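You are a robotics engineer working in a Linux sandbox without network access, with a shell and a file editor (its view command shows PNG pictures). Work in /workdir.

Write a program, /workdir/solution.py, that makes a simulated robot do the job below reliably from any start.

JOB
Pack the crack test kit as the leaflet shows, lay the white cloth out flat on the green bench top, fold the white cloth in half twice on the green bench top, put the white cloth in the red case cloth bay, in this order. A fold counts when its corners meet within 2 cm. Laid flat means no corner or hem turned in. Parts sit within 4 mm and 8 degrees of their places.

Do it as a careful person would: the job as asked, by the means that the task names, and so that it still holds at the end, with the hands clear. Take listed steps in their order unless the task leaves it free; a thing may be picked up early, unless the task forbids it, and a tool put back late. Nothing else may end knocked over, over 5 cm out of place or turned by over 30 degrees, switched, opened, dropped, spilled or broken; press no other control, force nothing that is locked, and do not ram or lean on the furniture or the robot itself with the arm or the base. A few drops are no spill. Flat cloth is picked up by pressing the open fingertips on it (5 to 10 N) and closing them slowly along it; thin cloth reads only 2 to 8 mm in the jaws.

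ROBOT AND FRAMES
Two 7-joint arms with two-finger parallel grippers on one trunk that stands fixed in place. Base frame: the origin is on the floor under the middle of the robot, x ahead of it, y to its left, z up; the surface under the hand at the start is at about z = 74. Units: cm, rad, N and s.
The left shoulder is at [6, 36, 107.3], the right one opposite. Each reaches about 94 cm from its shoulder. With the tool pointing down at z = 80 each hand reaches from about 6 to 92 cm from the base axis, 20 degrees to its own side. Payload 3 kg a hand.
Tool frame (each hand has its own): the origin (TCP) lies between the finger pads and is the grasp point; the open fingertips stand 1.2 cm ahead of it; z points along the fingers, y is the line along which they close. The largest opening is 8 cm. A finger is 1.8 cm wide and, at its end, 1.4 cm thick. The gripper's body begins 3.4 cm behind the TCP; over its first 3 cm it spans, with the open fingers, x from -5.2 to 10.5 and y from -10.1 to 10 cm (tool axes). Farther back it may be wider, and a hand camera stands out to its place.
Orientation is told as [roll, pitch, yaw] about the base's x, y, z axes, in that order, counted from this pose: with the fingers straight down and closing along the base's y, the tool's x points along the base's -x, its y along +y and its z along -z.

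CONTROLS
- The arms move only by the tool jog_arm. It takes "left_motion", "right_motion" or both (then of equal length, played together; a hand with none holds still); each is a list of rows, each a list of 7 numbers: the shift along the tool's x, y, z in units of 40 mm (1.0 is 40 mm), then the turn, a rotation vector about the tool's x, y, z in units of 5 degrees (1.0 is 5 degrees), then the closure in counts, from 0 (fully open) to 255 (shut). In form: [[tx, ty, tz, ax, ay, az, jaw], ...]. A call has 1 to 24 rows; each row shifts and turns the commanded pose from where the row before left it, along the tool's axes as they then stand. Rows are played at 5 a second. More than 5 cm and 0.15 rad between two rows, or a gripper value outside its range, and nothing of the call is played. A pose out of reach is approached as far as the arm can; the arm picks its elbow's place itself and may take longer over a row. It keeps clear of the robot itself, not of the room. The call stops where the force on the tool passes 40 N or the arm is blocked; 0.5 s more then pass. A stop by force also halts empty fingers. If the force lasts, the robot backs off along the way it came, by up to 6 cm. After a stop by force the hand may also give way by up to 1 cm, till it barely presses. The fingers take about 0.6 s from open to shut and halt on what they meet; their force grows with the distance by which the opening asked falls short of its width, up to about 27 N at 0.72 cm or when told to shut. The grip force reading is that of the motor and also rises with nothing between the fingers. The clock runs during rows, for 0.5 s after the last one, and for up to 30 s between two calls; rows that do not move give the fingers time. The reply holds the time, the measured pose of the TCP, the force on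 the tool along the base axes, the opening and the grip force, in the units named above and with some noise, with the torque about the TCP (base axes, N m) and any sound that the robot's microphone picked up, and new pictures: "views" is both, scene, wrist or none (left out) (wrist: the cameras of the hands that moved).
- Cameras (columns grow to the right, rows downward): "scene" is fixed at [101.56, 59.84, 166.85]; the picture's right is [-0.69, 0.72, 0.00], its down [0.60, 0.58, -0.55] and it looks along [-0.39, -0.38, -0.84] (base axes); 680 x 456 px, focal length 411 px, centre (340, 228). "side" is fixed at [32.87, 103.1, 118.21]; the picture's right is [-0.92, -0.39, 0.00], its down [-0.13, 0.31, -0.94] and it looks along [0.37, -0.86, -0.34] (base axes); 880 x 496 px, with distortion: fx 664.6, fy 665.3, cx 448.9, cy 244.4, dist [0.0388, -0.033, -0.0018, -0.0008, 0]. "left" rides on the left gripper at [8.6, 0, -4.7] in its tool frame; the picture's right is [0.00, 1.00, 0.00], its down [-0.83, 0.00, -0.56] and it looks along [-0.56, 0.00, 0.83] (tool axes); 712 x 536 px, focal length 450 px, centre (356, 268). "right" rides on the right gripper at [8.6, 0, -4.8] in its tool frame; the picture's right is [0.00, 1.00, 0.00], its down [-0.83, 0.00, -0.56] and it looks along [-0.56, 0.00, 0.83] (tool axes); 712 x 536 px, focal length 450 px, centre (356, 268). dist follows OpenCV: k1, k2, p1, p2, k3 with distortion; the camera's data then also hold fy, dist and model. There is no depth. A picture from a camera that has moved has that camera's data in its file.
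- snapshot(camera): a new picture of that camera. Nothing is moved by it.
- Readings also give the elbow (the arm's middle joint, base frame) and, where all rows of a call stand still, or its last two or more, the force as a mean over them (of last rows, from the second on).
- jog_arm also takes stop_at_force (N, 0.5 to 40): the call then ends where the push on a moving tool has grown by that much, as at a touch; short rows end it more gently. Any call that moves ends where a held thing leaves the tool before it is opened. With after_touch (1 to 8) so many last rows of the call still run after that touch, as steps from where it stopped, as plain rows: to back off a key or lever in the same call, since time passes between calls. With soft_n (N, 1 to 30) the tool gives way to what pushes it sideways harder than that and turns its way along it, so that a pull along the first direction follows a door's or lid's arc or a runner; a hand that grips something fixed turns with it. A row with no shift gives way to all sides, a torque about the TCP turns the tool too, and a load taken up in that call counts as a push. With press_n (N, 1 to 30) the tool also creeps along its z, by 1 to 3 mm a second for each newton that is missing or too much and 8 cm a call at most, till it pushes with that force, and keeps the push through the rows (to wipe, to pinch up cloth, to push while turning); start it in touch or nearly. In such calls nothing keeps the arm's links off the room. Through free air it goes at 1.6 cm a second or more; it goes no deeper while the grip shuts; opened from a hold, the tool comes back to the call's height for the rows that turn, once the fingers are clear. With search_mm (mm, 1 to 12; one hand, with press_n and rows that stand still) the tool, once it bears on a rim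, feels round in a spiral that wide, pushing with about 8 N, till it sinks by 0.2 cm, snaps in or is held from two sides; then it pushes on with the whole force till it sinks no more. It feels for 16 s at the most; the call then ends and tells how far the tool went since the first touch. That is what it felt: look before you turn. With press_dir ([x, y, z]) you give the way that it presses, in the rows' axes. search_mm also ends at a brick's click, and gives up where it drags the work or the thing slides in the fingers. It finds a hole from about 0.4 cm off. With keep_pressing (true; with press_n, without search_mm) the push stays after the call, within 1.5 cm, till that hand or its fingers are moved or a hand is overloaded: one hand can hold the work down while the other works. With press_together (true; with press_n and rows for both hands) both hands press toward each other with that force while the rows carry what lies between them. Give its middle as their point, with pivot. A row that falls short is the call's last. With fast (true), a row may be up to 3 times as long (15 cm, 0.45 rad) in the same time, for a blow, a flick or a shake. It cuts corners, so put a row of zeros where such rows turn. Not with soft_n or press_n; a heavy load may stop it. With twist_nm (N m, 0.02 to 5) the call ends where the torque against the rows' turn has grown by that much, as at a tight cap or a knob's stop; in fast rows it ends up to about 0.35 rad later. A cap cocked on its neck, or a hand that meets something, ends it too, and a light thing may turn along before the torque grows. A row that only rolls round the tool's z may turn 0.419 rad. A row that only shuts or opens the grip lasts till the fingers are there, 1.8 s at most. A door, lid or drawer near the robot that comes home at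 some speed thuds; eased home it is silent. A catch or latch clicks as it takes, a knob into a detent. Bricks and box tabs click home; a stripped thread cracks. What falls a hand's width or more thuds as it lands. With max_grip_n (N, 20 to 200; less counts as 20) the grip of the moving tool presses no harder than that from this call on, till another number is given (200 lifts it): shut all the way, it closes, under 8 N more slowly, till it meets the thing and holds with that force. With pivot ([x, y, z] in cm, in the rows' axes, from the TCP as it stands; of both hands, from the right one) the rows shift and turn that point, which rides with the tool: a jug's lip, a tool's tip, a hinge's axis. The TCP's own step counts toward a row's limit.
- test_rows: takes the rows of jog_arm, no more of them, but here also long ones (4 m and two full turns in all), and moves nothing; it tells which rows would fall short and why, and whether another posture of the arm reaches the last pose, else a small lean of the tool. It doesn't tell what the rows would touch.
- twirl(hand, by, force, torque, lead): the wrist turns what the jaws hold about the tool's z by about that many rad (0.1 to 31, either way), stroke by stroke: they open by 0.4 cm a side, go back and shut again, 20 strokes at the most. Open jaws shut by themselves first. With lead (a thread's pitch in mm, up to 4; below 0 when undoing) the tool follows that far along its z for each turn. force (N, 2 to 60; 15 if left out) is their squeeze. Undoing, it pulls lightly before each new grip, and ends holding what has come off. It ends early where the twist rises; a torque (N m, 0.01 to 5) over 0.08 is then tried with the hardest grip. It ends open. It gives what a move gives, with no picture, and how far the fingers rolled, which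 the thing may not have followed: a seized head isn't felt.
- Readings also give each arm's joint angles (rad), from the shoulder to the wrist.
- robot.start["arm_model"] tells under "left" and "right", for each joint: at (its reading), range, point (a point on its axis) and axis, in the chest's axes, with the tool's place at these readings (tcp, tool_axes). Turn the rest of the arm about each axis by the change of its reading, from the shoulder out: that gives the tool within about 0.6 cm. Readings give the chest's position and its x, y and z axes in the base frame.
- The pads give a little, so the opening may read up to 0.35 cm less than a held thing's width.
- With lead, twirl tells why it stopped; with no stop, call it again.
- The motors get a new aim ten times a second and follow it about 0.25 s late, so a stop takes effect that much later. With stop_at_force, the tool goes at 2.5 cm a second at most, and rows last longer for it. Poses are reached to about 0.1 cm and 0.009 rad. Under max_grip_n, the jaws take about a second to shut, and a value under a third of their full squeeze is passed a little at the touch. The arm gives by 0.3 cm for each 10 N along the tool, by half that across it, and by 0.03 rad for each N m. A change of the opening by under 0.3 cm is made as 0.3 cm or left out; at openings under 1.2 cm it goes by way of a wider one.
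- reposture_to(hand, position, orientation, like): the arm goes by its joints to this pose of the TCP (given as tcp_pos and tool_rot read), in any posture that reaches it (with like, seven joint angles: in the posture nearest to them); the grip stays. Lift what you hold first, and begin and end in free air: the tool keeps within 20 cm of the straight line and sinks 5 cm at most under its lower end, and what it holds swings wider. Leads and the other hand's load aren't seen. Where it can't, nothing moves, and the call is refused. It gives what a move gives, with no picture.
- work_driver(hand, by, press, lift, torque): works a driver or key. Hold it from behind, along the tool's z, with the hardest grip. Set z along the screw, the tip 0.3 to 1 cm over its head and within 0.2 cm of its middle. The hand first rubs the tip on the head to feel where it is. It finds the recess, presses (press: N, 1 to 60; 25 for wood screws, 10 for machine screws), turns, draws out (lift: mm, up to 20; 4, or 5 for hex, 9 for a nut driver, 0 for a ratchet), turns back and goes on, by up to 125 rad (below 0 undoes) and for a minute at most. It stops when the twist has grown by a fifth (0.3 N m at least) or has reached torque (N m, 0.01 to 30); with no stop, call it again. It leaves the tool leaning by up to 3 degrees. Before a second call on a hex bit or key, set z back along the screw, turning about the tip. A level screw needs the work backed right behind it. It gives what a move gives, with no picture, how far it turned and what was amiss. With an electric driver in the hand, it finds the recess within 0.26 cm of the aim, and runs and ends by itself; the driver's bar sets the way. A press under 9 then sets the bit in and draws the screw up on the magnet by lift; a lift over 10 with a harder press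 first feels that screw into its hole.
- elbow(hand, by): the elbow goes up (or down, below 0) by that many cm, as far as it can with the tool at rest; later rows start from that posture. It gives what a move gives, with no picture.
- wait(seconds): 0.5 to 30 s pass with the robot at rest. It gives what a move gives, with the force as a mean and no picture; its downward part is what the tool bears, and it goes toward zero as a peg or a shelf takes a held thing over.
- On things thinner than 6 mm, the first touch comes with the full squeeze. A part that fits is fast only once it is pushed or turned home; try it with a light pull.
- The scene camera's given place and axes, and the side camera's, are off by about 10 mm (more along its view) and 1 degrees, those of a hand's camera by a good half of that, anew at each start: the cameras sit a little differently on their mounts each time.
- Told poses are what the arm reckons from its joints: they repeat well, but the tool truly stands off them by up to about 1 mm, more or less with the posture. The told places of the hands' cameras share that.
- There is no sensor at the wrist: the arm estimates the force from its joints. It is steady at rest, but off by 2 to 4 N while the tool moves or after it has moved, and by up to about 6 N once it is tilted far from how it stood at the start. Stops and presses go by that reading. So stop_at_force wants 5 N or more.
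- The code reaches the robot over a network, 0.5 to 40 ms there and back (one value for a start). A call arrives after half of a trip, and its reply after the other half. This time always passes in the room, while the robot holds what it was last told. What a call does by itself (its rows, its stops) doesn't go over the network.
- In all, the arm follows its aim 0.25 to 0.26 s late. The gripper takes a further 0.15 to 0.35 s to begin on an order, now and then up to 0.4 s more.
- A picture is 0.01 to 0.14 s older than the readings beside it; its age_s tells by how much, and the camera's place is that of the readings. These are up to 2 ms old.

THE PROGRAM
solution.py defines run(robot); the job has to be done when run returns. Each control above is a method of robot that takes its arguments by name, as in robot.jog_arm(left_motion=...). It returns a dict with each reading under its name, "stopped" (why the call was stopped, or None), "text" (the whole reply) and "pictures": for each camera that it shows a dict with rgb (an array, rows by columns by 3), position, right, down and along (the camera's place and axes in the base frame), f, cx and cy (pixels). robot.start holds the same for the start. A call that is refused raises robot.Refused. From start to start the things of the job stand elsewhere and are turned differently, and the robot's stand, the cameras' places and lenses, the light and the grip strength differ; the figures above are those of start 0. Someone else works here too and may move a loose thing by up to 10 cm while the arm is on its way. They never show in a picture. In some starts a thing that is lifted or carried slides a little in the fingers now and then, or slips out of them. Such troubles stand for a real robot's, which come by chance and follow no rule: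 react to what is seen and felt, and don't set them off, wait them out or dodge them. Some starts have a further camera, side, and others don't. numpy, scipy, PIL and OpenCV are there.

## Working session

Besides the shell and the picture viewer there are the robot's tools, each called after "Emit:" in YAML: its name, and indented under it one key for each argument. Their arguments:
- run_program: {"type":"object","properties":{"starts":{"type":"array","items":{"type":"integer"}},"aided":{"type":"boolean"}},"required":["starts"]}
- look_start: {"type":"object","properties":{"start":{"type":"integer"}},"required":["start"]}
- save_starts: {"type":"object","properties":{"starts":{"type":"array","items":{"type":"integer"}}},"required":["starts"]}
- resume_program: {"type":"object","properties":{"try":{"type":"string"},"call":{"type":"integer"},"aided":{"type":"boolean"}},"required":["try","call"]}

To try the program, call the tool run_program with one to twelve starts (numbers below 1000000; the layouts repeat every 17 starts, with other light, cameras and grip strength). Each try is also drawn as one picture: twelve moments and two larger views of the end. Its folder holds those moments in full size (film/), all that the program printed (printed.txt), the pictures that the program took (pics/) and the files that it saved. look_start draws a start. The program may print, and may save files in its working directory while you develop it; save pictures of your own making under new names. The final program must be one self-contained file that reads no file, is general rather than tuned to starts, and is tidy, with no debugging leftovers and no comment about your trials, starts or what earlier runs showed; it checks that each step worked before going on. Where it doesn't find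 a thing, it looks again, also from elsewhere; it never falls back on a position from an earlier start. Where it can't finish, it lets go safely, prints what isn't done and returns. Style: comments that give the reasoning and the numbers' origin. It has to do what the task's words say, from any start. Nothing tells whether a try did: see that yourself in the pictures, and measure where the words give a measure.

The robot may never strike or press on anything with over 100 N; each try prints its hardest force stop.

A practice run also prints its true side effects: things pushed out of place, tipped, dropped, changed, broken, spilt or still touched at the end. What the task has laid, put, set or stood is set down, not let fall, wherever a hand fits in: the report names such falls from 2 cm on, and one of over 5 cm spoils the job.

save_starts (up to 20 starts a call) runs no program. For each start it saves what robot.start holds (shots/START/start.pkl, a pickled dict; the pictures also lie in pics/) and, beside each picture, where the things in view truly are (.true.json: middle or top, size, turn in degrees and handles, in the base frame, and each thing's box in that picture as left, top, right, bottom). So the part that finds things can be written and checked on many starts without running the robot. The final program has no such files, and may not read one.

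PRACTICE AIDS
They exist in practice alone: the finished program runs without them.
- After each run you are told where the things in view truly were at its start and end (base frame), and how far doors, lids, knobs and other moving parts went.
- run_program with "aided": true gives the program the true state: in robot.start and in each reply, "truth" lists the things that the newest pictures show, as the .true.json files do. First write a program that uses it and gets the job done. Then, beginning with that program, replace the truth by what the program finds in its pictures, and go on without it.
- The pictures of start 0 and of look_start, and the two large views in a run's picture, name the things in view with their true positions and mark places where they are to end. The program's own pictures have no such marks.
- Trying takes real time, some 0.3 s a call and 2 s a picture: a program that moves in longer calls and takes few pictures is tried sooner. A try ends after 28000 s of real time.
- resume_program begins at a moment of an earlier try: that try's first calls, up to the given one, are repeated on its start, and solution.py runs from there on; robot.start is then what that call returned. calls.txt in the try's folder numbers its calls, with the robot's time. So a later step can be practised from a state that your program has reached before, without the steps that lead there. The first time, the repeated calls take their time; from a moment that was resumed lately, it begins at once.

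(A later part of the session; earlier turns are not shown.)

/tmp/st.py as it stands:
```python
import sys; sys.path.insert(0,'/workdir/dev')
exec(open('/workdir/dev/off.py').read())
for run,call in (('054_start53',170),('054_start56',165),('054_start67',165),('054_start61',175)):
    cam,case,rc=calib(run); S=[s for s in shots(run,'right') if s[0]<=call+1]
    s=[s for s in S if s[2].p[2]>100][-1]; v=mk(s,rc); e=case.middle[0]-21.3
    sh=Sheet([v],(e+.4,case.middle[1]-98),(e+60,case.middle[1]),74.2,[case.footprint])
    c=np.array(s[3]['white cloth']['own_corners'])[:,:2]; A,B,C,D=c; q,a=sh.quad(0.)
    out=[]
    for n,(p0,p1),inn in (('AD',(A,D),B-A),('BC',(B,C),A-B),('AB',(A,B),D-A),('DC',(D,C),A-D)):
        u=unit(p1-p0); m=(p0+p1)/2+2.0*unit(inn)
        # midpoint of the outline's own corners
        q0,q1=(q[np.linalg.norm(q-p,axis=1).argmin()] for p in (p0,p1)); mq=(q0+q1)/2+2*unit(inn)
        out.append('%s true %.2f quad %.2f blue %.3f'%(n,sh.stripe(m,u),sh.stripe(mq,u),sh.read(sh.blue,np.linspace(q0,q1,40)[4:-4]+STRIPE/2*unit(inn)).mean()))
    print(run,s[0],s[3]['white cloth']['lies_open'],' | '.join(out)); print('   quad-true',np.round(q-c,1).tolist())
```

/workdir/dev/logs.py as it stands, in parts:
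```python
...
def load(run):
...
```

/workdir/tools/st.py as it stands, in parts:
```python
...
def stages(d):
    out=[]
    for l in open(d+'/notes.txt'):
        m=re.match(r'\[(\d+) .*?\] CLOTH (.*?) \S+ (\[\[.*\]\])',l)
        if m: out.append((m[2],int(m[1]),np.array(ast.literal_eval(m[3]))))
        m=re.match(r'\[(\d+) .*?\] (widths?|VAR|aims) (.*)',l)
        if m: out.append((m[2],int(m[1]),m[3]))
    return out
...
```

View /workdir/view/a.png

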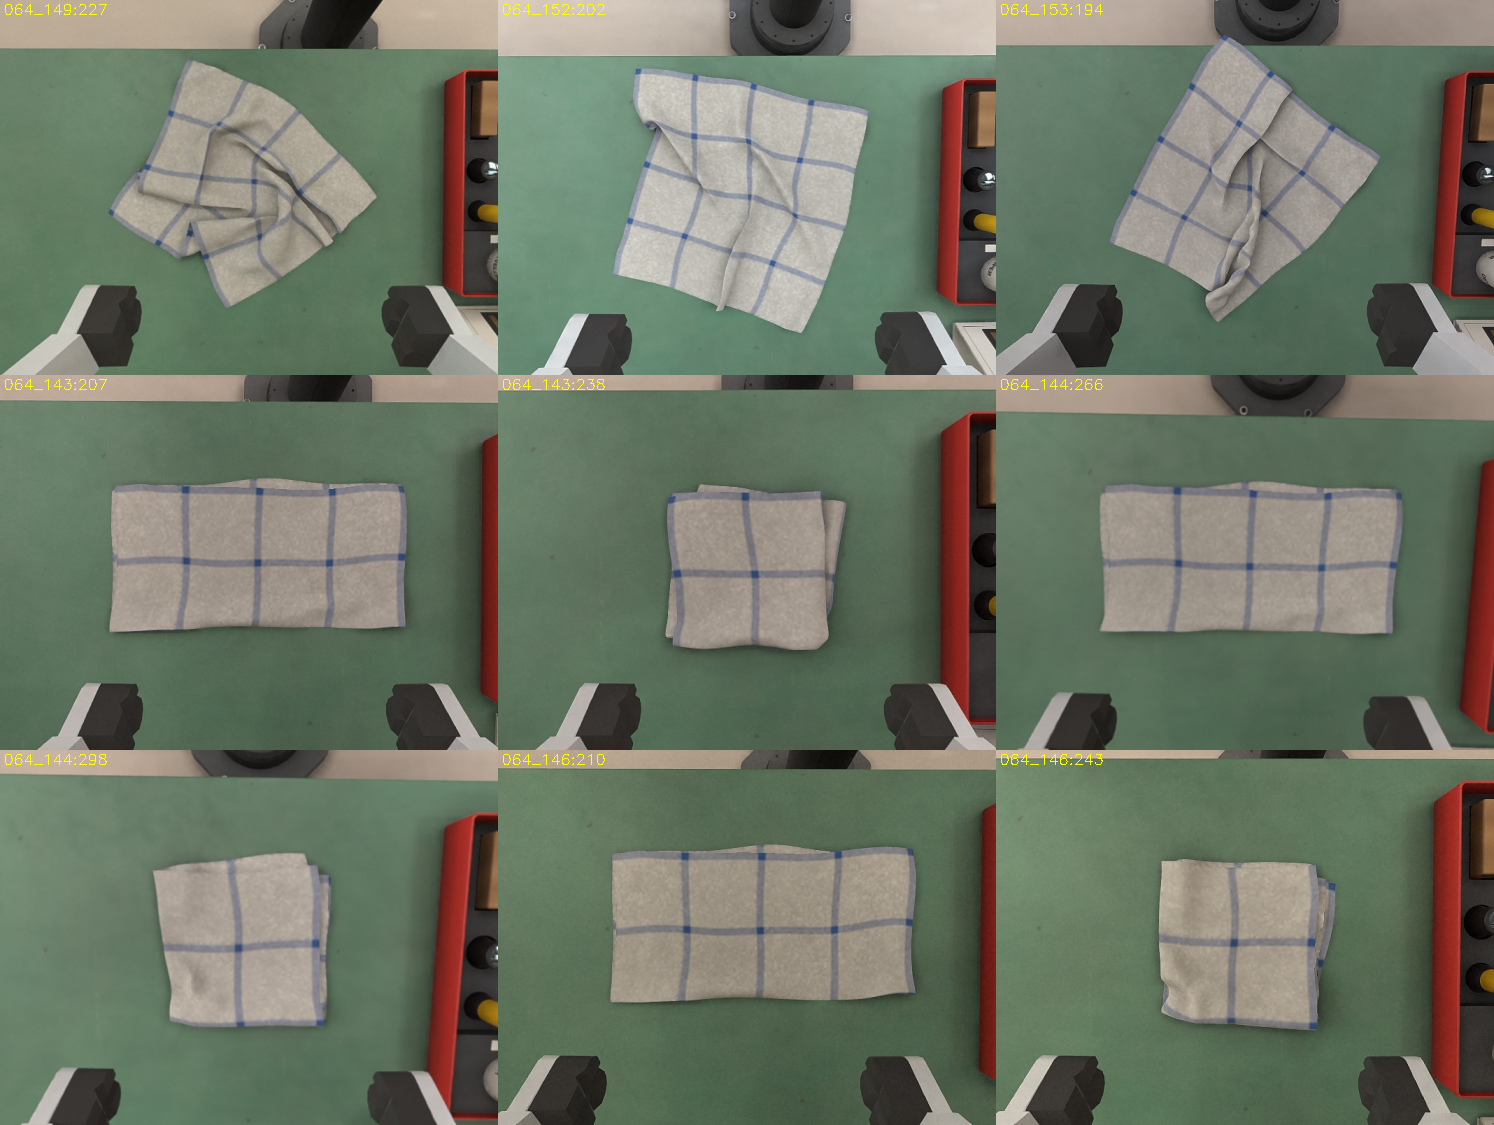

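```bash
cd /workdir; cat > /tmp/h1.py <<'E'
import sys,glob,numpy as np,re,os
sys.path.insert(0,'/workdir/tools'); sys.path.insert(0,'/workdir/dev'); sys.argv=['x','0']
from st import stages
import pickle
np.set_printoptions(precision=1,suppress=True,linewidth=200,sign=' ')
for d in sorted(glob.glob('/workdir/runs/06[134]_start*')):
    if d[-3:] in ('149','150','152','153','154'): continue
    S=stages(d); i=[k for k,s in enumerate(S) if s[0]=='strip']
    if not i: continue
    S=S[i[0]:]; j=[k for k,s in enumerate(S) if s[0]=='square']
    if not j: continue
    S=S[:j[0]+1]; last=lambda t:[s for s in S if s[0]==t][-1]
    L=pickle.load(open(d+'/log.pkl','rb'))
    def jaws(n):
        while 'left_tcp_pos' not in L[n][2]: n-=1
        return np.array(L[n][2]['left_tcp_pos']),np.array(L[n][2]['right_tcp_pos'])
    def asym(c,n):
        l,r=jaws(n); u=(l-r)[:2]; u/=np.linalg.norm(u); a=np.array([u[1],-u[0]]); q=(c[:,:2]-l[:2])@np.c_[a,u]
        flip=q[0,0]>0; sg=1 if flip else -1
        # + = A/D half shorter; lateral + = A/D corner further out on the open side
        f=lambda i,j:(abs(q[j,0])-abs(q[i,0]),(q[i,1]-q[j,1])*sg)
        return flip,np.array(f(0,1)+f(3,2))
    q=last('square')[2]; p=last('pinched'); flip,ap=asym(p[2],p[1]); sg=1 if flip else -1
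    _,ab=asym(last('before')[2],p[1])
    sh=[s for s in S if s[0]=='shut']; a0=asym(sh[-1][2],sh[-1][1])[1] if sh else ''
    print(d[-11:],int(flip),'aim',ab,'low',ap,'final',np.r_[(q[0]-q[1])[:2]*[1,sg],(q[3]-q[2])[:2]*[1,sg]],last('widths')[2],a0)
E
python3 /tmp/h1.py
```

```text
61_start102 0 aim [-0.8 -0.6 -2.3 -3. ] low [-1.2 -0.4 -2.8 -2.6] final [-1.1 -0.3 -3.6 -3.2] 0.39 0.51 
61_start103 0 aim [-1.5 -0.9 -2.6 -3.2] low [-1.3 -0.5 -2.6 -2.7] final [-1.7 -0.4 -3.8 -3.4] 0.38 0.67 
61_start104 0 aim [-1.2 -0.7  0.3  0.7] low [-1.1 -1.   1.4  0.7] final [-2.3 -1.2 -0.2 -0.4] 0.59 0.45 
61_start105 0 aim [-1.2 -1.1  0.3  0.3] low [-1.5 -1.2  0.4 -0. ] final [-1.7 -0.5 -0.4 -0.5] 0.33 0.55 
61_start107 0 aim [-0.6 -0.4 -2.4 -3.3] low [-1.  -0.  -2.3 -2.7] final [-1.4  0.1 -1.8 -2.2] 0.38 0.42 
61_start110 0 aim [-1.2 -0.6  0.8  0.9] low [-1.1  0.   1.   1.6] final [-1.5 -0.1 -0.2  0.4] 0.34 0.78 
61_start112 0 aim [ 0.1  0.4  1.7  2.1] low [ 0.3  0.5  2.1  2. ] final [-11.    1.5   1.    2. ] 0.34 0.39 
61_start113 0 aim [-0.9  0.2  1.3  1.3] low [-0.7  0.1  1.2  1. ] final [-0.5  1.4  0.3  1.2] 0.38 0.41 
61_start115 0 aim [-0.2  0.7  1.5  2.2] low [ 0.2  0.8  1.8  2.3] final [ 0.3  1.6  0.8  2.4] 0.34 0.46 
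61_start116 0 aim [-0.3 -0.6  0.5  0.4] low [ 0.  -0.3  0.9  0.6] final [-0.1 -0.1  1.   0.7] 0.58 0.42 
61_start117 0 aim [-1.  -0.3  0.7  1.4] low [-1.3 -0.8  0.7  1.1] final [-1.  -0.  -0.3  0.5] 0.62 0.58 
61_start118 0 aim [-0.6 -0.6  0.9  0.8] low [-0.3  0.9  1.2  2.3] final [-0.4  1.7  0.4  2.3] 0.34 0.38 
63_start132 0 aim [-1.1 -0.   0.3  0.8] low [-1.1 -0.2  0.6  0.5] final [-1.3 -0.7 -0.3 -0.6] 0.33 0.44 
63_start133 1 aim [-0.9 -0.9  0.6  0.5] low [-1.  -0.9  0.7  0.3] final [-2.  -1.5  0.1 -0.2] 0.45 0.39 
63_start134 0 aim [-1.1 -0.6  0.4  0.8] low [-1.5 -1.   0.3  0.1] final [-1.2 -0.7 -0.3 -0.5] 0.32 0.47 
63_start136 0 aim [-1.3 -0.9  0.   0.5] low [-1.4 -0.5  0.3  0.7] final [-1.2  0.1 -0.1  0.9] 0.42 0.45 
63_start137 1 aim [-0.8 -0.4  0.5  0.8] low [-1.1 -0.1  0.1  1. ] final [-0.7 -0.3  0.1  0. ] 0.45 0.36 
63_start138 0 aim [-1.5 -1.9 -0.2 -0.8] low [-2.5 -2.5 -1.  -1.2] final [-2.9 -1.8 -1.7 -1.3] 0.34 1.07 
63_start139 1 aim [-1.2 -0.6  0.4  0.6] low [-1.2 -1.   0.3  0.1] final [-1.2 -1.2 -0.1 -0.6] 0.58 0.31 
63_start140 0 aim [-1.7 -1.  -0.4 -0. ] low [-2.1 -1.2 -0.4 -0.1] final [-2.3 -2.1 -0.7 -1.3] 0.34 0.42 
63_start141 1 aim [-1.3 -0.8 -0.3  0.1] low [-2.8 -1.9 -1.5 -0.9] final [-2.6 -1.5 -1.5 -1.4] 0.44 0.33 
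63_start142 0 aim [-1.4 -0.4  0.1  1. ] low [-1.5 -0.4  0.2  0.9] final [-1.3 -1.  -0.4 -0.1] 0.37 0.44 
64_start143 0 aim [-0.7 -0.3  0.1  0.5] low [ 0.5  0.9  1.3  1.7] final [ 0.6  2.3  1.   3.3] 0.36 0.45 [ 0.2  0.6  0.9  1.4]
64_start144 1 aim [-0.5  0.   0.8  1.5] low [ 0.6  1.1  1.2  2.3] final [ 1.4  1.7  2.5  2.9] 0.38 0.34 [-0.9 -0.2  0.2  1.2]
64_start146 1 aim [-0.1 -0.  -0.  -0.1] low [ 0.1  0.7 -0.1  0.2] final [ 2.1  2.4  1.8  1.7] 0.41 0.62 [-0.5  0.3 -0.5  0. ]
64_start147 1 aim [-1.3 -0.5  0.8  1.1] low [-1.4 -0.4  0.4  0.9] final [-1.  -0.9  0.1 -0.9] 0.42 0.32 [-1.4 -0.2  0.6  1.1]
64_start148 1 aim [-0.4  0.5  0.7  1. ] low [-2.  -0.  -0.2  0.4] final [-0.6  0.4  0.2  0.6] 0.43 0.40 [-1.7 -0.2 -0.3  0.3]
```

```bash
cd /workdir; wc -l dev/m*.py dev/t1.py dev/t_log.py; cat dev/m8_cloth.py; cat dev/m9_main.py; cat dev/t1.py
```

```text
   174 dev/m1_motion.py
   112 dev/m2_room.py
   169 dev/m3_vision.py
   348 dev/m4_things.py
   157 dev/m5_place.py
   337 dev/m6_pack.py
   127 dev/m7_sheet.py
   565 dev/m8_cloth.py
    35 dev/m9_main.py
    71 dev/t1.py
    57 dev/t_log.py
  2152 total


# ---------------------------------------------------------------- handling the cloth

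class Mishap(Exception):
    """The cloth has got away, or an arm was stopped while it held it."""


TOUCH_Z = BENCH_Z + FINGERTIP + 0.3
HOVER_Z = 88.0
# Hands that work less than 20 cm apart are splayed so far, for the wrists to clear each other.
SPLAY = 0.2
# Where the right hand's camera looks for the cloth, from the case's middle.
CLOTH_VIEWS = [(4, -58), (4, -80), (4, -36), (22, -58)]


def see_cloth(w, hand="right", near=None, distance=50):
    """Looks where the cloth should be, then from other headings and places till all of it is seen."""
    low, high = (w.near_edge + 0.4, w.case.middle[1] - 98.5), (w.near_edge + 60.5, w.case.middle[1] + 10)
    views, places = [], [w.case.xy(offset) for offset in CLOTH_VIEWS]
    xy = places.pop(0) if near is None else near
    for yaw in (0.0, 0.7, -0.7, 0.0, 0.7, -0.7):
        views.append(w.look_at(hand, xy, distance, yaw))
        sheet = Sheet(views, low, high, BENCH_Z + 0.3, [w.case.footprint] + w.leaflet[:1])
        if sheet.whole:
            return sheet
        hand, distance, xy = "right", 50, sheet.middle if sheet.found or not places else places.pop(0)
    raise Unfinished("the cloth is not to be seen")


def leaned(pose, toward):
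    """The pose with the fingers swung toward a level vector, by its length in rad."""
    axes = Rotation.from_rotvec(np.cross(at(toward, 0), UP)).as_matrix() @ pose.axes
    roll, pitch, yaw = Rotation.from_matrix(axes @ TOOL_DOWN).as_euler("xyz")
    return pose.but(yaw=pose.yaw + wrap(yaw - pose.yaw), tilt=-pitch, roll=roll)


def within_reach(hand, pose):
    """The pose with the fingers swung outward where the arm is too short, and inward where it is too close."""
    outward = unit(pose.p[:2] - SHOULDER[hand][:2])
    options = [leaned(pose, outward * lean) for lean in sorted(np.arange(-0.7, 0.46, 0.05), key=abs)]
    return options[np.argmax(np.minimum(Postures(hand, options).elbow_spare, 0.5))]


def level_reach(hand, pose):
    """The same by tilting as far as that will do, so that both fingertips stay equally high."""
    options = [pose.but(tilt=pose.tilt + tilt) for tilt in np.arange(0, 0.46, 0.05)]
    return within_reach(hand, options[np.argmax(np.minimum(Postures(hand, options).elbow_spare, 0.7))])


def facing(middle, z, span, angle=0.0, lean=0.0, splay=0.0, turns=(0.0, 0.0), reach=within_reach):
    """Both hands shut, span apart and facing each other, the fingers closing along the heading angle.
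    They lean toward that heading, are splayed so that the wrists stand apart, and turned each by its own."""
    poses = {}
    for hand, side, turn in zip(HANDS, (1, -1), turns):
        pose = Pose(at(middle + side * span / 2 * left_of(heading(angle)), z), angle - side * math.pi / 2 + turn, splay, gap=0.0)
        poses[hand] = reach(hand, leaned(pose, lean * heading(angle)))
    return poses


def opened(poses, gap):
    return {hand: pose.but(gap=gap) for hand, pose in poses.items()}


def shifted(poses, by):
    return {hand: pose.moved(np.array(by)) for hand, pose in poses.items()}


def paths(stations):
    return {hand: [poses[hand] for poses in stations] for hand in stations[0]}


def carry(w, stations, step, **options):
    """Takes the hands that hold the cloth through these poses."""
    stopped = w.arms.play(paths(stations), step=step, **options)
    if (stopped and "stop_at_force" not in options) or min(map(w.arms.width, stations[0])) < 0.05:
        raise Mishap(stopped)
    return stopped


def close_up(w, view, xy, z=BENCH_Z + 0.2):
    """The cloth within 7 cm of xy."""
    return Sheet([view], np.maximum(xy - 7, (w.near_edge + 0.3, -999)), xy + 7, z)


def hover(w, sheet, poses):
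    """Brings the hands over these poses. Returns what each sees of the cloth under it, or None where
    one was stopped or the cloth has been moved since it was seen."""
    for hand in HANDS:
        if hand not in poses or w.arms.twist(hand) > 1.0:
            w.park(hand)
    for hand in reversed(HANDS):
        if hand in poses and w.travel(hand, poses[hand].at_height(HOVER_Z)):
            return None
    seen, spots = {}, sheet.inner_spots(1.0)
    for hand, pose in poses.items():
        view, near = w.look(hand), spots[np.linalg.norm(spots - pose.p[:2], axis=1) < 18]
        if view.read(view.project(np.c_[near, np.full(len(near), BENCH_Z + 0.3)]), "bench").sum() > 12:
            return None
        seen[hand] = close_up(w, view, pose.p[:2])
    return seen


def press(w, poses, force):
    """Sets the fingertips on the cloth. The push takes about 2 s to build up; before that the pads slide."""
    arms = w.arms
    if arms.play({hand: [pose.moved(UP * 2.4)] for hand, pose in poses.items()}):
        return False
    arms.play({hand: [pose.moved(UP * 0.6)] for hand, pose in poses.items()}, step=0.7)
    return not arms.play({hand: [arms.aim[hand]] * 13 for hand in poses}, press_n=force)


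def withdraw(w, hands):
    w.arms.play({hand: [w.arms.aim[hand].at_height(max(w.arms.aim[hand].p[2], HOVER_Z))] for hand in hands})


def slide(w, sheet, hand, pose, *stages):
    """Slides the cloth under the fingertips; each stage is a shift and a turn from where it lay.
    It grips itself better than the bench, so its layers keep together."""
    if hover(w, sheet, {hand: pose}) and press(w, {hand: pose}, 6):
        start = w.arms.aim[hand]
        w.arms.move(hand, *(start.but(p=start.p + at(shift, 0), yaw=start.yaw + turn) for shift, turn in stages), step=1.0, turn=0.1, press_n=6)
    withdraw(w, [hand])


def unpinch(w, poses, shifts=None):
    """Sets pinched cloth down and opens the fingers while they press on it, which draws the pleat flat."""
    arms, shifts = w.arms, shifts or dict.fromkeys(poses, np.zeros(3))
    arms.play({hand: [pose.moved(UP * 0.2).but(gap=0.0)] for hand, pose in poses.items()}, step=0.7)
    rows, shares = {}, np.clip(np.arange(-7, 16) / 12, 0, 1)
    for hand, pose in poses.items():
        start, width = arms.aim[hand], arms.width(hand)
        # The fingers begin about one row after the arm, so they are told one row earlier.
        rows[hand] = [start.moved(way * shifts[hand]).but(gap=share and width + share * (pose.gap - width)) for way, share in zip(shares, shares[1:])]
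    arms.play(rows, step=9.0, press_n=7)
    withdraw(w, poses)


def pinch(w, poses, force):
    """Pinches up the cloth, with one hand or both. Returns the hands that missed it; if any did, it is left lying."""
    arms = w.arms
    if not press(w, poses, force):
        withdraw(w, poses)
        return list(poses)
    for _ in range(3):
        # A pleat that buckles between the pads reads as a thing that left them, which ends the call.
        gaps = list(np.arange(max(arms.aim[hand].gap for hand in poses) - 0.5, 1.7, -(0.6 if force > 16 else 1.0))) + [0.0, 0.0]
        stopped = arms.play({hand: [arms.aim[hand].but(gap=min(gap, arms.aim[hand].gap)) for gap in gaps] for hand in poses}, press_n=force)
        if not stopped or "40 N" in stopped:
            break
        for hand in poses:
            arms.aim[hand] = arms.aim[hand].but(gap=arms.width(hand))
    if force > 16 and len(poses) == 2: peek(w, "shut", HANDS)
    arms.play({hand: [arms.aim[hand].at_height(TOUCH_Z + 2.3).but(gap=0.0)] for hand in poses}, step=1.0)
    missed = [hand for hand in poses if arms.width(hand) < 0.08]
    if missed:
        unpinch(w, poses)
    return missed


def drop_over_bench(w):
    """After a mishap: what still hangs in a hand is brought over the bench and laid down drawn out."""
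    arms, middle = w.arms, np.array([w.near_edge + 12, w.case.middle[1] - 50])
    holding = [hand for hand in HANDS if arms.width(hand) > 0.05 and arms.aim[hand].gap == 0]
    for hand in HANDS:
        if hand not in holding:
            arms.set_gap(hand, 8.0)
            w.park(hand)
    if len(holding) == 2:
        span = np.linalg.norm(arms.aim["left"].p - arms.aim["right"].p)
        stations = [facing(middle, 114, span), facing(middle + [22, 0], TOUCH_Z + 2, span)]
    else:
        stations = [{hand: within_reach(hand, arms.aim[hand].but(p=at(xy, z), tilt=0.0, roll=0.0)) for hand in holding}
                    for xy, z in ((arms.aim[holding[0]].p, 114), (middle, 120), (middle + [22, 8], TOUCH_Z + 2))] if holding else []
    if holding:
        arms.play(paths(stations), step=2.0)
        arms.play({hand: [arms.aim[hand].but(gap=8.0)] for hand in holding})
        withdraw(w, holding)


# ---------------------------------------------------------------- laying it flat

# Rumpled cloth buckles between fingers 3 cm apart, which fit on a narrow strip; flat cloth needs 5 cm.
NARROW, WIDE = 3.0, 5.0


def corner_pinch(corner, partner, diagonal, gap):
    """The pinch on a corner, facing the other corner. It closes along the diagonal or along the side hem;
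    a corner that will not buckle one way does so the other. The outer pad stands on the very corner."""
    shared, side = sorted(corner.legs, key=lambda leg: -leg @ (partner.xy - corner.xy))
    inward = unit(side + shared) if diagonal else side
    across = left_of(inward) * np.sign(left_of(inward) @ shared)
    depth = (1.3 if diagonal else 0.9) + gap / 2 + 0.4 * (gap - NARROW)
    return Pose(at(corner.xy + depth * inward + (0 if diagonal else 1.1) * across, TOUCH_Z), bearing_of(across), gap=gap)


def usable(w, hand, poses, spare, room):
    postures = Postures(hand, poses)
    return (postures.spare > spare) & (postures.clearance(w.obstacles()) > room)


def slid(xy, centre, shift, turn):
    return centre + shift + (xy - centre) @ turn_z(turn)[:2, :2].T


def is_open(sheet):
    """Whether the cloth is spread out, but for pleats and turned tips."""
    return sheet.area > 0.85 * CLOTH_SIDE ** 2


def far_corners(sheet):
    """Of an open cloth, left and right. One whose tip is turned in counts from its crease."""
    near_left, near_right, far_right, far_left = sheet.quad(0.0)[0]
    pair = []
    for xy, ends in ((far_left, (far_right, near_left)), (far_right, (far_left, near_right))):
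        legs, blunt = tuple(unit(end - xy) for end in ends), np.linalg.norm(sheet.outline - xy, axis=1).min()
        pair.append(Corner(xy + max(blunt - 0.6, 0) * unit(sum(legs)), legs, 0.0))
    return pair


def plan_pinches(w, sheet, pair, styles):
    """The least slide of the cloth after which the hands can pinch this pair of corners, left and right.
    Returns (cost, shift, turn, the pinches as the cloth now lies), or None."""
    line = bearing_of(pair[0].xy - pair[1].xy) - math.pi / 2
    pinches = {hand: corner_pinch(corner, partner, *styles[hand]) for hand, corner, partner in zip(HANDS, pair, pair[::-1])}
    spots, moves = sheet.inner_spots(0.3)[::5], []
    # Rumpled cloth is stiff enough to be turned by the fingertips; open cloth would wrinkle.
    for turn in [0.0] if is_open(sheet) else np.arange(-4, 5) * 0.35:
        # Hands on a line more than 0.9 rad from the shoulders' line would cross the arms.
        if abs(wrap(line + turn)) < 0.9:
            shifts = lattice(np.arange(-30, 31, 2.0), np.arange(-36, 45, 2.0))
            places = slid(spots, sheet.middle, shifts[:, None], turn)
            on_bench = (places[..., 0] > w.near_edge) & (places[..., 0] < w.near_edge + 61) & (places[..., 1] > w.case.middle[1] - 99)
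            places = np.concatenate([places, np.full(places.shape[:2] + (1,), BENCH_Z)], -1)
            free = np.min([column.distance(places).min(1) for column in [w.case.footprint] + w.leaflet[:1]], axis=0) > 2
            moves += [(np.linalg.norm(shift) + 30 * abs(turn), shift, turn) for shift, fine in zip(shifts, free & (on_bench.mean(1) > 0.9))
                      if fine or not (turn or shift.any())]
    moves.sort(key=lambda move: move[0])
    for first in range(0, len(moves), 200):
        some = moves[first:first + 200]
        # A slide aims well inside the limits, since it is not exact.
        slack, fine = np.array([1.5 * (cost > 0) for cost, _, _ in some]), True
        for hand, side in zip(HANDS, (1, -1)):
            pose = pinches[hand]
            poses = [pose.but(p=at(slid(pose.p[:2], sheet.middle, shift, turn), TOUCH_Z), yaw=wrap(pose.yaw + turn + side * math.pi / 2) - side * math.pi / 2)
                     for _, shift, turn in some]
            fine &= usable(w, hand, poses, 0.5 + slack, 0.5 + slack * 0.5) & (np.array([q.p[0] for q in poses]) > w.near_edge + 3 + slack)
        if fine.any():
            return (*some[fine.argmax()], pinches)
    return None


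def plan_lift(w, sheet, shunned, styles):
    """Chooses two corners that seem to share a hem; those near the shunned spots have been tried in vain.
    They are to lie on the cloth's far side: taken from the near side, their tips would end turned over."""
    corners, pairs = far_corners(sheet) if is_open(sheet) else sheet.corners()[:6], []
    for a in corners:
        for b in corners:
            line = b.xy - a.xy
            astray = sum(1 - max(leg @ unit(line) * way for leg in corner.legs) for corner, way in ((a, 1), (b, -1)))
            if 14 < np.linalg.norm(line) < CLOTH_SIDE + 1.5 and (a.xy - sheet.middle) @ left_of(line) > 0:
                vain = sum(np.linalg.norm(corner.xy - xy) < 3 for corner in (a, b) for xy in shunned)
                pairs.append((a.doubt + b.doubt + 2 * astray + 0.3 * vain, (a, b)))
    best = None
    for doubt, pair in sorted(pairs, key=lambda option: option[0]):
        if best and doubt > best[0]:
            break
        plan = plan_pinches(w, sheet, pair, styles)
        if plan and (not best or doubt + 0.02 * plan[0] < best[0]):
            best = (doubt + 0.02 * plan[0], *plan[1:])
    if not best:
        raise Unfinished("no two corners of the cloth can be got at")
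    return best[1:]


def slide_whole(w, sheet, shift, turn):
    """Slides the cloth by a spot on its leading side, so that it is pulled rather than pushed."""
    spots = sheet.inner_spots(2.0)
    lead = sheet.middle + 10 * unit(shift) / (1 + 5 * abs(turn))
    spots, options = spots[np.argsort(np.linalg.norm(spots - lead, axis=1))[:60]], []
    for hand in HANDS:
        starts = [Pose(at(xy, TOUCH_Z), yaw, gap=7.0) for xy in spots for yaw in np.arange(-1.8, 1.81, 0.3)]
        ends = [q.but(p=at(slid(q.p[:2], sheet.middle, shift, turn), TOUCH_Z), yaw=q.yaw + turn) for q in starts]
        tips = np.array([[q.p[:2] + side * 4.2 * left_of(heading(q.yaw)) for side in (-1, 1)] for q in starts])
        fine = (sheet.read(sheet.depth, tips).min(1) > 1.5) & usable(w, hand, starts, 0.5, 0.5) & usable(w, hand, ends, 0.5, 0.5)
        options += [(np.linalg.norm(a.p[:2] - lead) + 2 * (hand == "left"), hand, a, b)
< truncated lines 300-401 >
...sheet
        elif is_open(sheet) and strokes < 2 * spreads:
            smooth(w, sheet)
            strokes += 1
            continue
        else:
            shift, turn, pinches = plan_lift(w, sheet, shunned, styles)
        if turn or shift.any():
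            slide_whole(w, sheet, shift, turn)
            near = near + shift
            continue
        pinches = {hand: pose.but(yaw=wrap(pose.yaw + side * math.pi / 2) - side * math.pi / 2) for (hand, pose), side in zip(pinches.items(), (1, -1))}
        if hover(w, sheet, pinches):
            missed = pinch(w, pinches, 12 if any(gap == WIDE for _, gap in styles.values()) else 7)
            for hand in missed:
                diagonal, gap = styles[hand]
                shunned.append(pinches[hand].p[:2])
                styles[hand] = (diagonal != (gap == WIDE), WIDE)
            if not missed:
                near, shunned, styles, spreads = spread(w, styles), [], dict.fromkeys(HANDS, (True, WIDE)), spreads + 1
    raise Unfinished("the cloth does not lie flat")


# ---------------------------------------------------------------- folding

@dataclass(frozen=True)
class Fold:
    """How a middle line is pinched: how far inside its ends, the opening, the push, and the hands' splay."""
    inside: tuple
    gap: float
    force: float
    splay: float


FIRST_FOLD = Fold((1.6, 1.6), WIDE, 12, 0.0)
# The lower of two layers buckles along only in a wide pinch that is pressed hard, and the widest one nests them best.
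SECOND_FOLD = Fold((1.9, 1.7), 7.85, 20, SPLAY)


def blue_hems(flat):
    """How blue the near, right, far and left hems are."""
    corners = flat.quad(0.0)[0]
    return [flat.read(flat.blue, np.linspace(a, b, 40)[4:-4] + STRIPE / 2 * left_of(unit(b - a))).mean() for a, b in zip(corners, np.roll(corners, -1, 0))]


def turn_flat(w, flat, turn):
    """Turns the flat cloth about its middle, out where its corners stay on the bench and off the case."""
    corners, angle = flat.quad(0.0)
    middle, turn = corners.mean(0), turn - angle
    pivot, rest = (np.array([w.near_edge + x, w.case.middle[1] - y]) for x, y in ((26.5, 50), (21, 46)))
    slide(w, flat, "right", Pose(at(middle, TOUCH_Z), 0.6 - turn / 2), (pivot - middle, 0.0), (pivot - middle, turn), (rest - middle, turn))
    return see_cloth(w, near=rest)


def pinch_middle_line(w, sheet, angle, fold, errors):
    """Pinches both ends of the cloth's middle line. Returns whether both hands hold it."""
    (near_left, near_right, far_right, far_left), angle = sheet.quad(angle)
    ahead, left = heading(angle), left_of(heading(angle))
    spots = {"left": (near_left + far_left) / 2 - fold.inside[0] * left, "right": (near_right + far_right) / 2 + fold.inside[1] * left}
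    poses = {hand: level_reach(hand, Pose(at(spots[hand], TOUCH_Z), angle - side * math.pi / 2, fold.splay, gap=fold.gap))
             for hand, side in zip(HANDS, (1, -1))}
    seen = hover(w, sheet, poses)
    if not seen:
        return False
    for hand, side, error in zip(HANDS, (1, -1), errors):
        poses[hand] = poses[hand].moved(at((seen[hand].stripe(spots[hand] - 0.4 * side * left, ahead) + error) * ahead, 0))
    note_cloth("before"); note("aims", *(pose.p for pose in poses.values()))
    missed = pinch(w, poses, fold.force)
    peek(w, "pinched", HANDS); note("widths", *map(w.arms.width, HANDS))
    return not missed


def lay_doubled(w, fold, y):
    """The cloth is lifted by its middle line, so that the halves hang with their corners together, and wiped
    over the bench's edge. Returns it as seen then, with the new crease on the far side."""
    arms, edge = w.arms, w.near_edge
    left, right = (arms.aim[hand].p[:2] for hand in HANDS)
    span, end, depth = np.linalg.norm(left - right), min(28.0, 70.0 - edge), (fold.gap - WIDE) / 7
    # Fingers that point back let the cloth trail without a kink, and keep the wrists off the shoulders.
    middle = [(3.8, 77.5, -0.4), (10, 77.2, -0.4), (18, 76.9, -0.4)]
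    way = [facing(np.array([edge + x, y]), z + depth, span, 0.0, lean, fold.splay)
           for x, z, lean in [(-1.7, 95, -0.4), (-1.7, 83, -0.4)] + middle + [(end, 76.9, -0.4), (end + 3, 77.2, -0.4), (end + 5, 79.4, -0.4)]]
    carry(w, [facing((left + right) / 2, 95, span, bearing_of(left - right) - math.pi / 2, 0.0, fold.splay), way[0]], 2.0)
    peek(w, "hanging")
    carry(w, way[1:6], 1.5)
    # The pinched ridge is let go and pushed over by the rear fingers.
    arms.play(paths([opened(poses, 2.6) for poses in (way[5], way[5], way[6], way[7])]), step=0.8)
    withdraw(w, HANDS)
    return see_cloth(w, near=np.array([edge + end - 7, y]), distance=34 + span / 4)


def fold_to_strip(w, sheet):
    near, right, far, left = blue_hems(sheet)
    fold = Fold(VAR["inside"] if left > right else VAR["inside"][::-1], WIDE, VAR["force"], 0.0)
    errors = math.copysign(1, far - near) * (np.array([0.3, 0.45]) if left > right else np.array([0.45, 0.3]))
    for _ in range(4):
        if pinch_middle_line(w, sheet, 0.0, fold, errors):
            return lay_doubled(w, fold, w.case.middle[1] - 45)
        sheet = see_cloth(w, near=sheet.middle)
        if not is_flat(sheet):
            raise Mishap("the cloth no longer lies flat")
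    raise Mishap("the first fold was not pinched")


def folding_place(w):
    """Where the strip's middle is to lie: well out from the shoulders, as an arm cannot gauge its push
    closer in than 43 cm, and as far left as case and leaflet leave room for the left arm."""
    def room(middle):
        poses = [facing(np.array([x, middle[1]]), TOUCH_Z, CLOTH_SIDE / 2 - 3, 0.0, lean, SPLAY)["left"].but(gap=8.0)
                 for x, lean in ((middle[0], 0.0), (w.near_edge + 15, -0.4), (min(w.near_edge + 33, 75), -0.4))]
        return min(Postures("left", poses).clearance(w.obstacles()).min(), 2.5)

    return max((np.array([max(w.near_edge + 22.5, 56.0), w.case.middle[1] - y]) for y in range(38, 50)), key=room)


def fold_to_square(w, sheet):
    """The strip is turned to point away from the robot, with its crease on the right, and folded as before."""
    place, angle = folding_place(w), math.pi / 2 * (1 if VAR["flip"] else -1)
    SECOND_FOLD = Fold((1.9, 1.7) if VAR["flip"] else (1.7, 1.9), 7.85, 17, SPLAY)
    for _ in range(7):
        corners, angle = sheet.quad(angle)
        middle = corners.mean(0)
        if abs(angle) > 0.2 or np.linalg.norm(middle - place) > 3:
            slide(w, sheet, "right", Pose(at(middle, TOUCH_Z), angle + math.pi / 2), (place - middle, -angle))
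            middle, angle = place, 0.0
        elif pinch_middle_line(w, sheet, angle, SECOND_FOLD, second_errors()):
            return lay_doubled(w, SECOND_FOLD, place[1])
        sheet = see_cloth(w, near=middle, distance=44)
    raise Mishap("the second fold was not pinched")


# ---------------------------------------------------------------- into the bay

def see_in_bay(w):
    views = [w.look_at("left", w.case.xy(Case.BAY), 36, yaw) for yaw in (0.0, -0.8)]
    return Sheet(views, w.case.middle - [21, 24], w.case.middle + [7.5, 21], Case.FLOOR + 0.7)


def put_in_bay(w, sheet):
    """Hanging from one point the square would fall into pleats. So it is turned with its second crease
    toward the case, taken by that crease and drawn low over the case's right wall."""
    arms, case = w.arms, w.case
    way = [(-7.5, -28, 78), (-7.2, -20, 85), (-6.6, -9, 85), (-6.0, -2, 81.5), (-5.2, 5, 79), (-4.5, 11.6, 77.3)]
    before, ahead, angle = case.xy((-8.0, -38)), case.yaw + math.pi / 2, 0.0
    for gap, inside, force in VAR["bay"]:
        corners, angle = sheet.quad(angle)
        middle = corners.mean(0)
        if np.linalg.norm(middle - before) > 3 or abs(angle - ahead) > 0.15:
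            slide(w, sheet, "right", Pose(at(middle, TOUCH_Z + 0.3), angle), (before - middle, ahead - angle))
            sheet, angle = see_cloth(w, "left", before, 36), ahead
            note_cloth("turned")
            corners, angle = sheet.quad(angle)
        # One finger stands on the bench as a wall; the other rolls the crease against it.
        crease = (corners[2] + corners[3]) / 2
        grasp = {"left": Pose(at(crease + (gap / 2 - inside) * heading(angle), TOUCH_Z + 0.3), angle - math.pi / 2, gap=gap)}
        if hover(w, sheet, grasp) and not pinch(w, grasp, force):
            peek(w, "bay pinch", ["left"]); note("width", arms.width("left"), gap, force)
            if arms.width("left") > 0.3:
                break
            unpinch(w, grasp)
        sheet = see_cloth(w, "left", before, 36)
    else:
        raise Mishap("the crease was not pinched")
    carry(w, [{"left": Pose(at(case.xy((x, y)), z), case.yaw, gap=0.0)} for x, y, z in way], 1.2)
    peek(w, "bay landed", ["left"])
    arms.set_gap("left", 2.6)
    withdraw(w, ["left"])
    bay = case.xy(Case.BAY)
    for _ in range(3):
        sheet = see_in_bay(w)
        if not sheet.found:
            break
        if (np.abs((sheet.outline - bay) @ turn_z(case.yaw)[:2, :2]) < np.add(Case.BAY_HALF, 0.8)).all():
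            return sheet
        note_cloth("dropped")
        corners, angle = sheet.quad(ahead)
        slide(w, sheet, "left", Pose(at(corners.mean(0), TOUCH_Z + 0.6), angle - math.pi / 2), (bay - corners.mean(0), ahead - angle))
    raise Unfinished("the cloth does not lie within the bay")


# ---------------------------------------------------------------- the job

def stow_cloth(w):
    """After a mishap the cloth is spread and folded anew."""
    for _ in range(3):
        try:
            w.doing = 1
            flat = lay_flat(w)
            w.doing = 2
            if VAR["turn"]:
                flat = turn_flat(w, flat, VAR["turn"])
            square = fold_to_square(w, fold_to_strip(w, flat))
            w.doing = 3
            return put_in_bay(w, square)
        except Mishap as mishap:
            reason = mishap
            drop_over_bench(w)
    raise Unfinished(reason)


STEPS = ["packing the kit", "laying the cloth flat", "folding it twice", "putting it in the bay"]


def run(robot):
    w = Workplace(robot)
    try:
        w.survey()
        pack(w)
        stow_cloth(w)
    except Unfinished as reason:
        print(f"Not done: {', '.join(STEPS[w.doing:])} ({reason}).")
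    for hand in HANDS:
        w.park(hand)

trace('calibrate', 'search_part', 'plan_transfer', 'find_in_fingers+', 'take', 'lower_into', 'transfer', 'is_there', 'find_again', 'Case.fitted', 'plan_lift', 'pinch', 'is_flat', 'Sheet.misfit', 'laying_place', 'slide+',
      'pinch_middle_line', 'blue_hems', 'folding_place', 'Sheet.edge', 'Sheet.stripe', 'turn_brush+', 'rub_brush', 'is_perched', 'drop_over_bench')
VAR = {}
def note(*a): LOG.note(*a)
def corners_now():
    t = LOG.T.get('white cloth') or {}; return t, np.array(t.get('own_corners', np.zeros((4, 3))))
def cl(tag, line=True):
    t, c = corners_now()
    d = lambda i, j: np.linalg.norm(c[i, :2] - c[j, :2])
    m = {'flat': t.get('lies_open'), 'seen': t.get('lies_open'), 'strip': '%.1f/%.1f' % (d(0, 3), d(1, 2))}.get(tag, '%.1f' % max(d(i, j) for i in range(4) for j in range(4)))
    LOG.note('CLOTH', tag, m, c.tolist(), t.get('lies_open'), t.get('top_z'))
    if line: LOG.line += ' %s %s' % (tag, m)
def note_cloth(tag): cl(tag, False)
def peek(w, tag, hands=('right',)):
    for h in hands: LOG.snapshot(camera=h)
    cl(tag, False)
def choose(robot):
    import random, os, re
    m = re.search(r'start(\d+)', os.getcwd())
    n = int(m[1]) if m else int(robot.start['pictures']['left']['rgb'].astype(np.int64).sum())
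    P = math.pi
    table = [(0, (6.2, 4.6), 0, None), (0, (6.2, 4.6), 1, 'brush'), (0, (7.4, 1.6), 0, 'torch'), (0, (9.2, 4.6), 1, None),
             (0, (4.6, 4.6), 1, 'red can'), (0, (6.9, 2.3), 1, 'brush2'), (P, (6.2, 4.6), 0, None), (P, (6.2, 4.6), 1, None),
             (P, (7.4, 1.6), 1, 'magnifier'), (P / 2, (1.6, 1.6), 0, None), (P / 2, (1.6, 1.6), 1, None), (P, (9.2, 4.6), 0, None)]
    turn, inside, flip, spill_ = table[(n - 143) % 12]
    VAR.update({'turn': turn, 'inside': inside, 'force': 12 if inside[0] < 2 else 15, 'flip': flip, 'spill': spill_,
                'bay': [(4.2, 3.4, 10), (5.4, 4.6, 10), (5.4, 4.6, 16), (5.4, 4.6, 16)]})
    LOG.note('VAR', VAR, os.getcwd()); LOG.line = 'turn%.0f in%s flip%d %s' % (math.degrees(turn), inside, flip, spill_ or '')
def second_errors():
    """from the truth: top layer's vertex beside its stripe; on the open side the lower layer's vertex"""
    c = corners_now()[1]; A, B, C, D = c[:, :2]
    if VAR['turn'] == math.pi / 2: top, low, blue_way = A + (D - A) * 360 / 739, B + (C - B) * 374 / 736, A - D
    else:
        top, low, blue_way = A + (B - A) * 362 / 737, D + (C - D) * 376 / 759, A - B
        if VAR['turn']: top, low = low, top
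    v = math.copysign(0.42, blue_way[0]); o = v + float(np.clip((low - top)[0], -1, 1))
    LOG.note('second', v, o)
    return (o, 0.75 * v) if VAR['flip'] else (0.75 * v, o)
def spill(w, what):
    kind = next(k for k in KINDS if k.name == what.rstrip('2')); part, spot = w.parts[kind.name], free_spot(w, kind)
    _, grasp, put = plan_transfer(w, 'left', part, spot)
    if take(w, 'left', part, grasp):
        put = put.but(gap=0.0, yaw=-0.6, tilt=0.0); w.travel('left', put.moved(UP * 7), without=kind.name, margin=7)
        q = {'brush': put.but(roll=1.0).at_height(85), 'brush2': put.but(roll=-1.15).at_height(88), 'magnifier': put.but(roll=1.1).at_height(85)}.get(what, put.but(tilt=0.55).moved(UP * 0.7))
        w.arms.move('left', q.at_height(max(q.p[2], w.arms.aim['left'].p[2])), q); w.arms.set_gap('left', 8.0); w.arms.move('left', q.moved(UP * 12), q.but(roll=0.0, tilt=0.0).moved(UP * 12))
        w.arms.aim['left'] = w.arms.aim['left'].but(gap=8.0); w.parts[kind.name] = spot; find_again(w, kind)
        LOG.note('SPILT', short(w.parts[kind.name])); mark(' spilt%.1f' % w.parts[kind.name].axes[2, 2])
real_pack_part = pack_part
def pack_part(w, kind):
    if VAR['spill'] and VAR['spill'].rstrip('2') == kind.name:
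        what, VAR['spill'] = VAR['spill'], None; spill(w, what)
    real_pack_part(w, kind)
def after(name, f):
    g = globals()[name]
    def h(*a, **k):
        try: r = g(*a, **k)
        except (Mishap, Unfinished) as e: LOG.note('RAISED', name, e); LOG.line += ' !' + name; raise
        f(r, *a); return r
    globals()[name] = h
def mark(t): LOG.line += t
after('pack', lambda r, w: (LOG.note('mounts', w.cameras['left'].mount, w.cameras['right'].mount), mark(' packed %d' % LOG.t)))
after('spread', lambda *a: mark(' S')); after('smooth', lambda *a: mark('m'))
after('lay_flat', lambda *a: cl('flat')); after('turn_flat', lambda s, *a: (cl('flat'), is_flat(s)))
after('fold_to_strip', lambda s, *a: (cl('strip'), s.misfit(0, 18.5, 37)))
after('fold_to_square', lambda s, *a: (cl('square'), s.misfit(0, 18.5, 18.5)))
after('put_in_bay', lambda s, *a: (cl('bay'), s.misfit(1.57, 18.5, 18.5)))
real_run = run
@logged
def run(robot):
    LOG.cap = 640; choose(robot); real_run(robot); mark(' t%d' % LOG.t)
```

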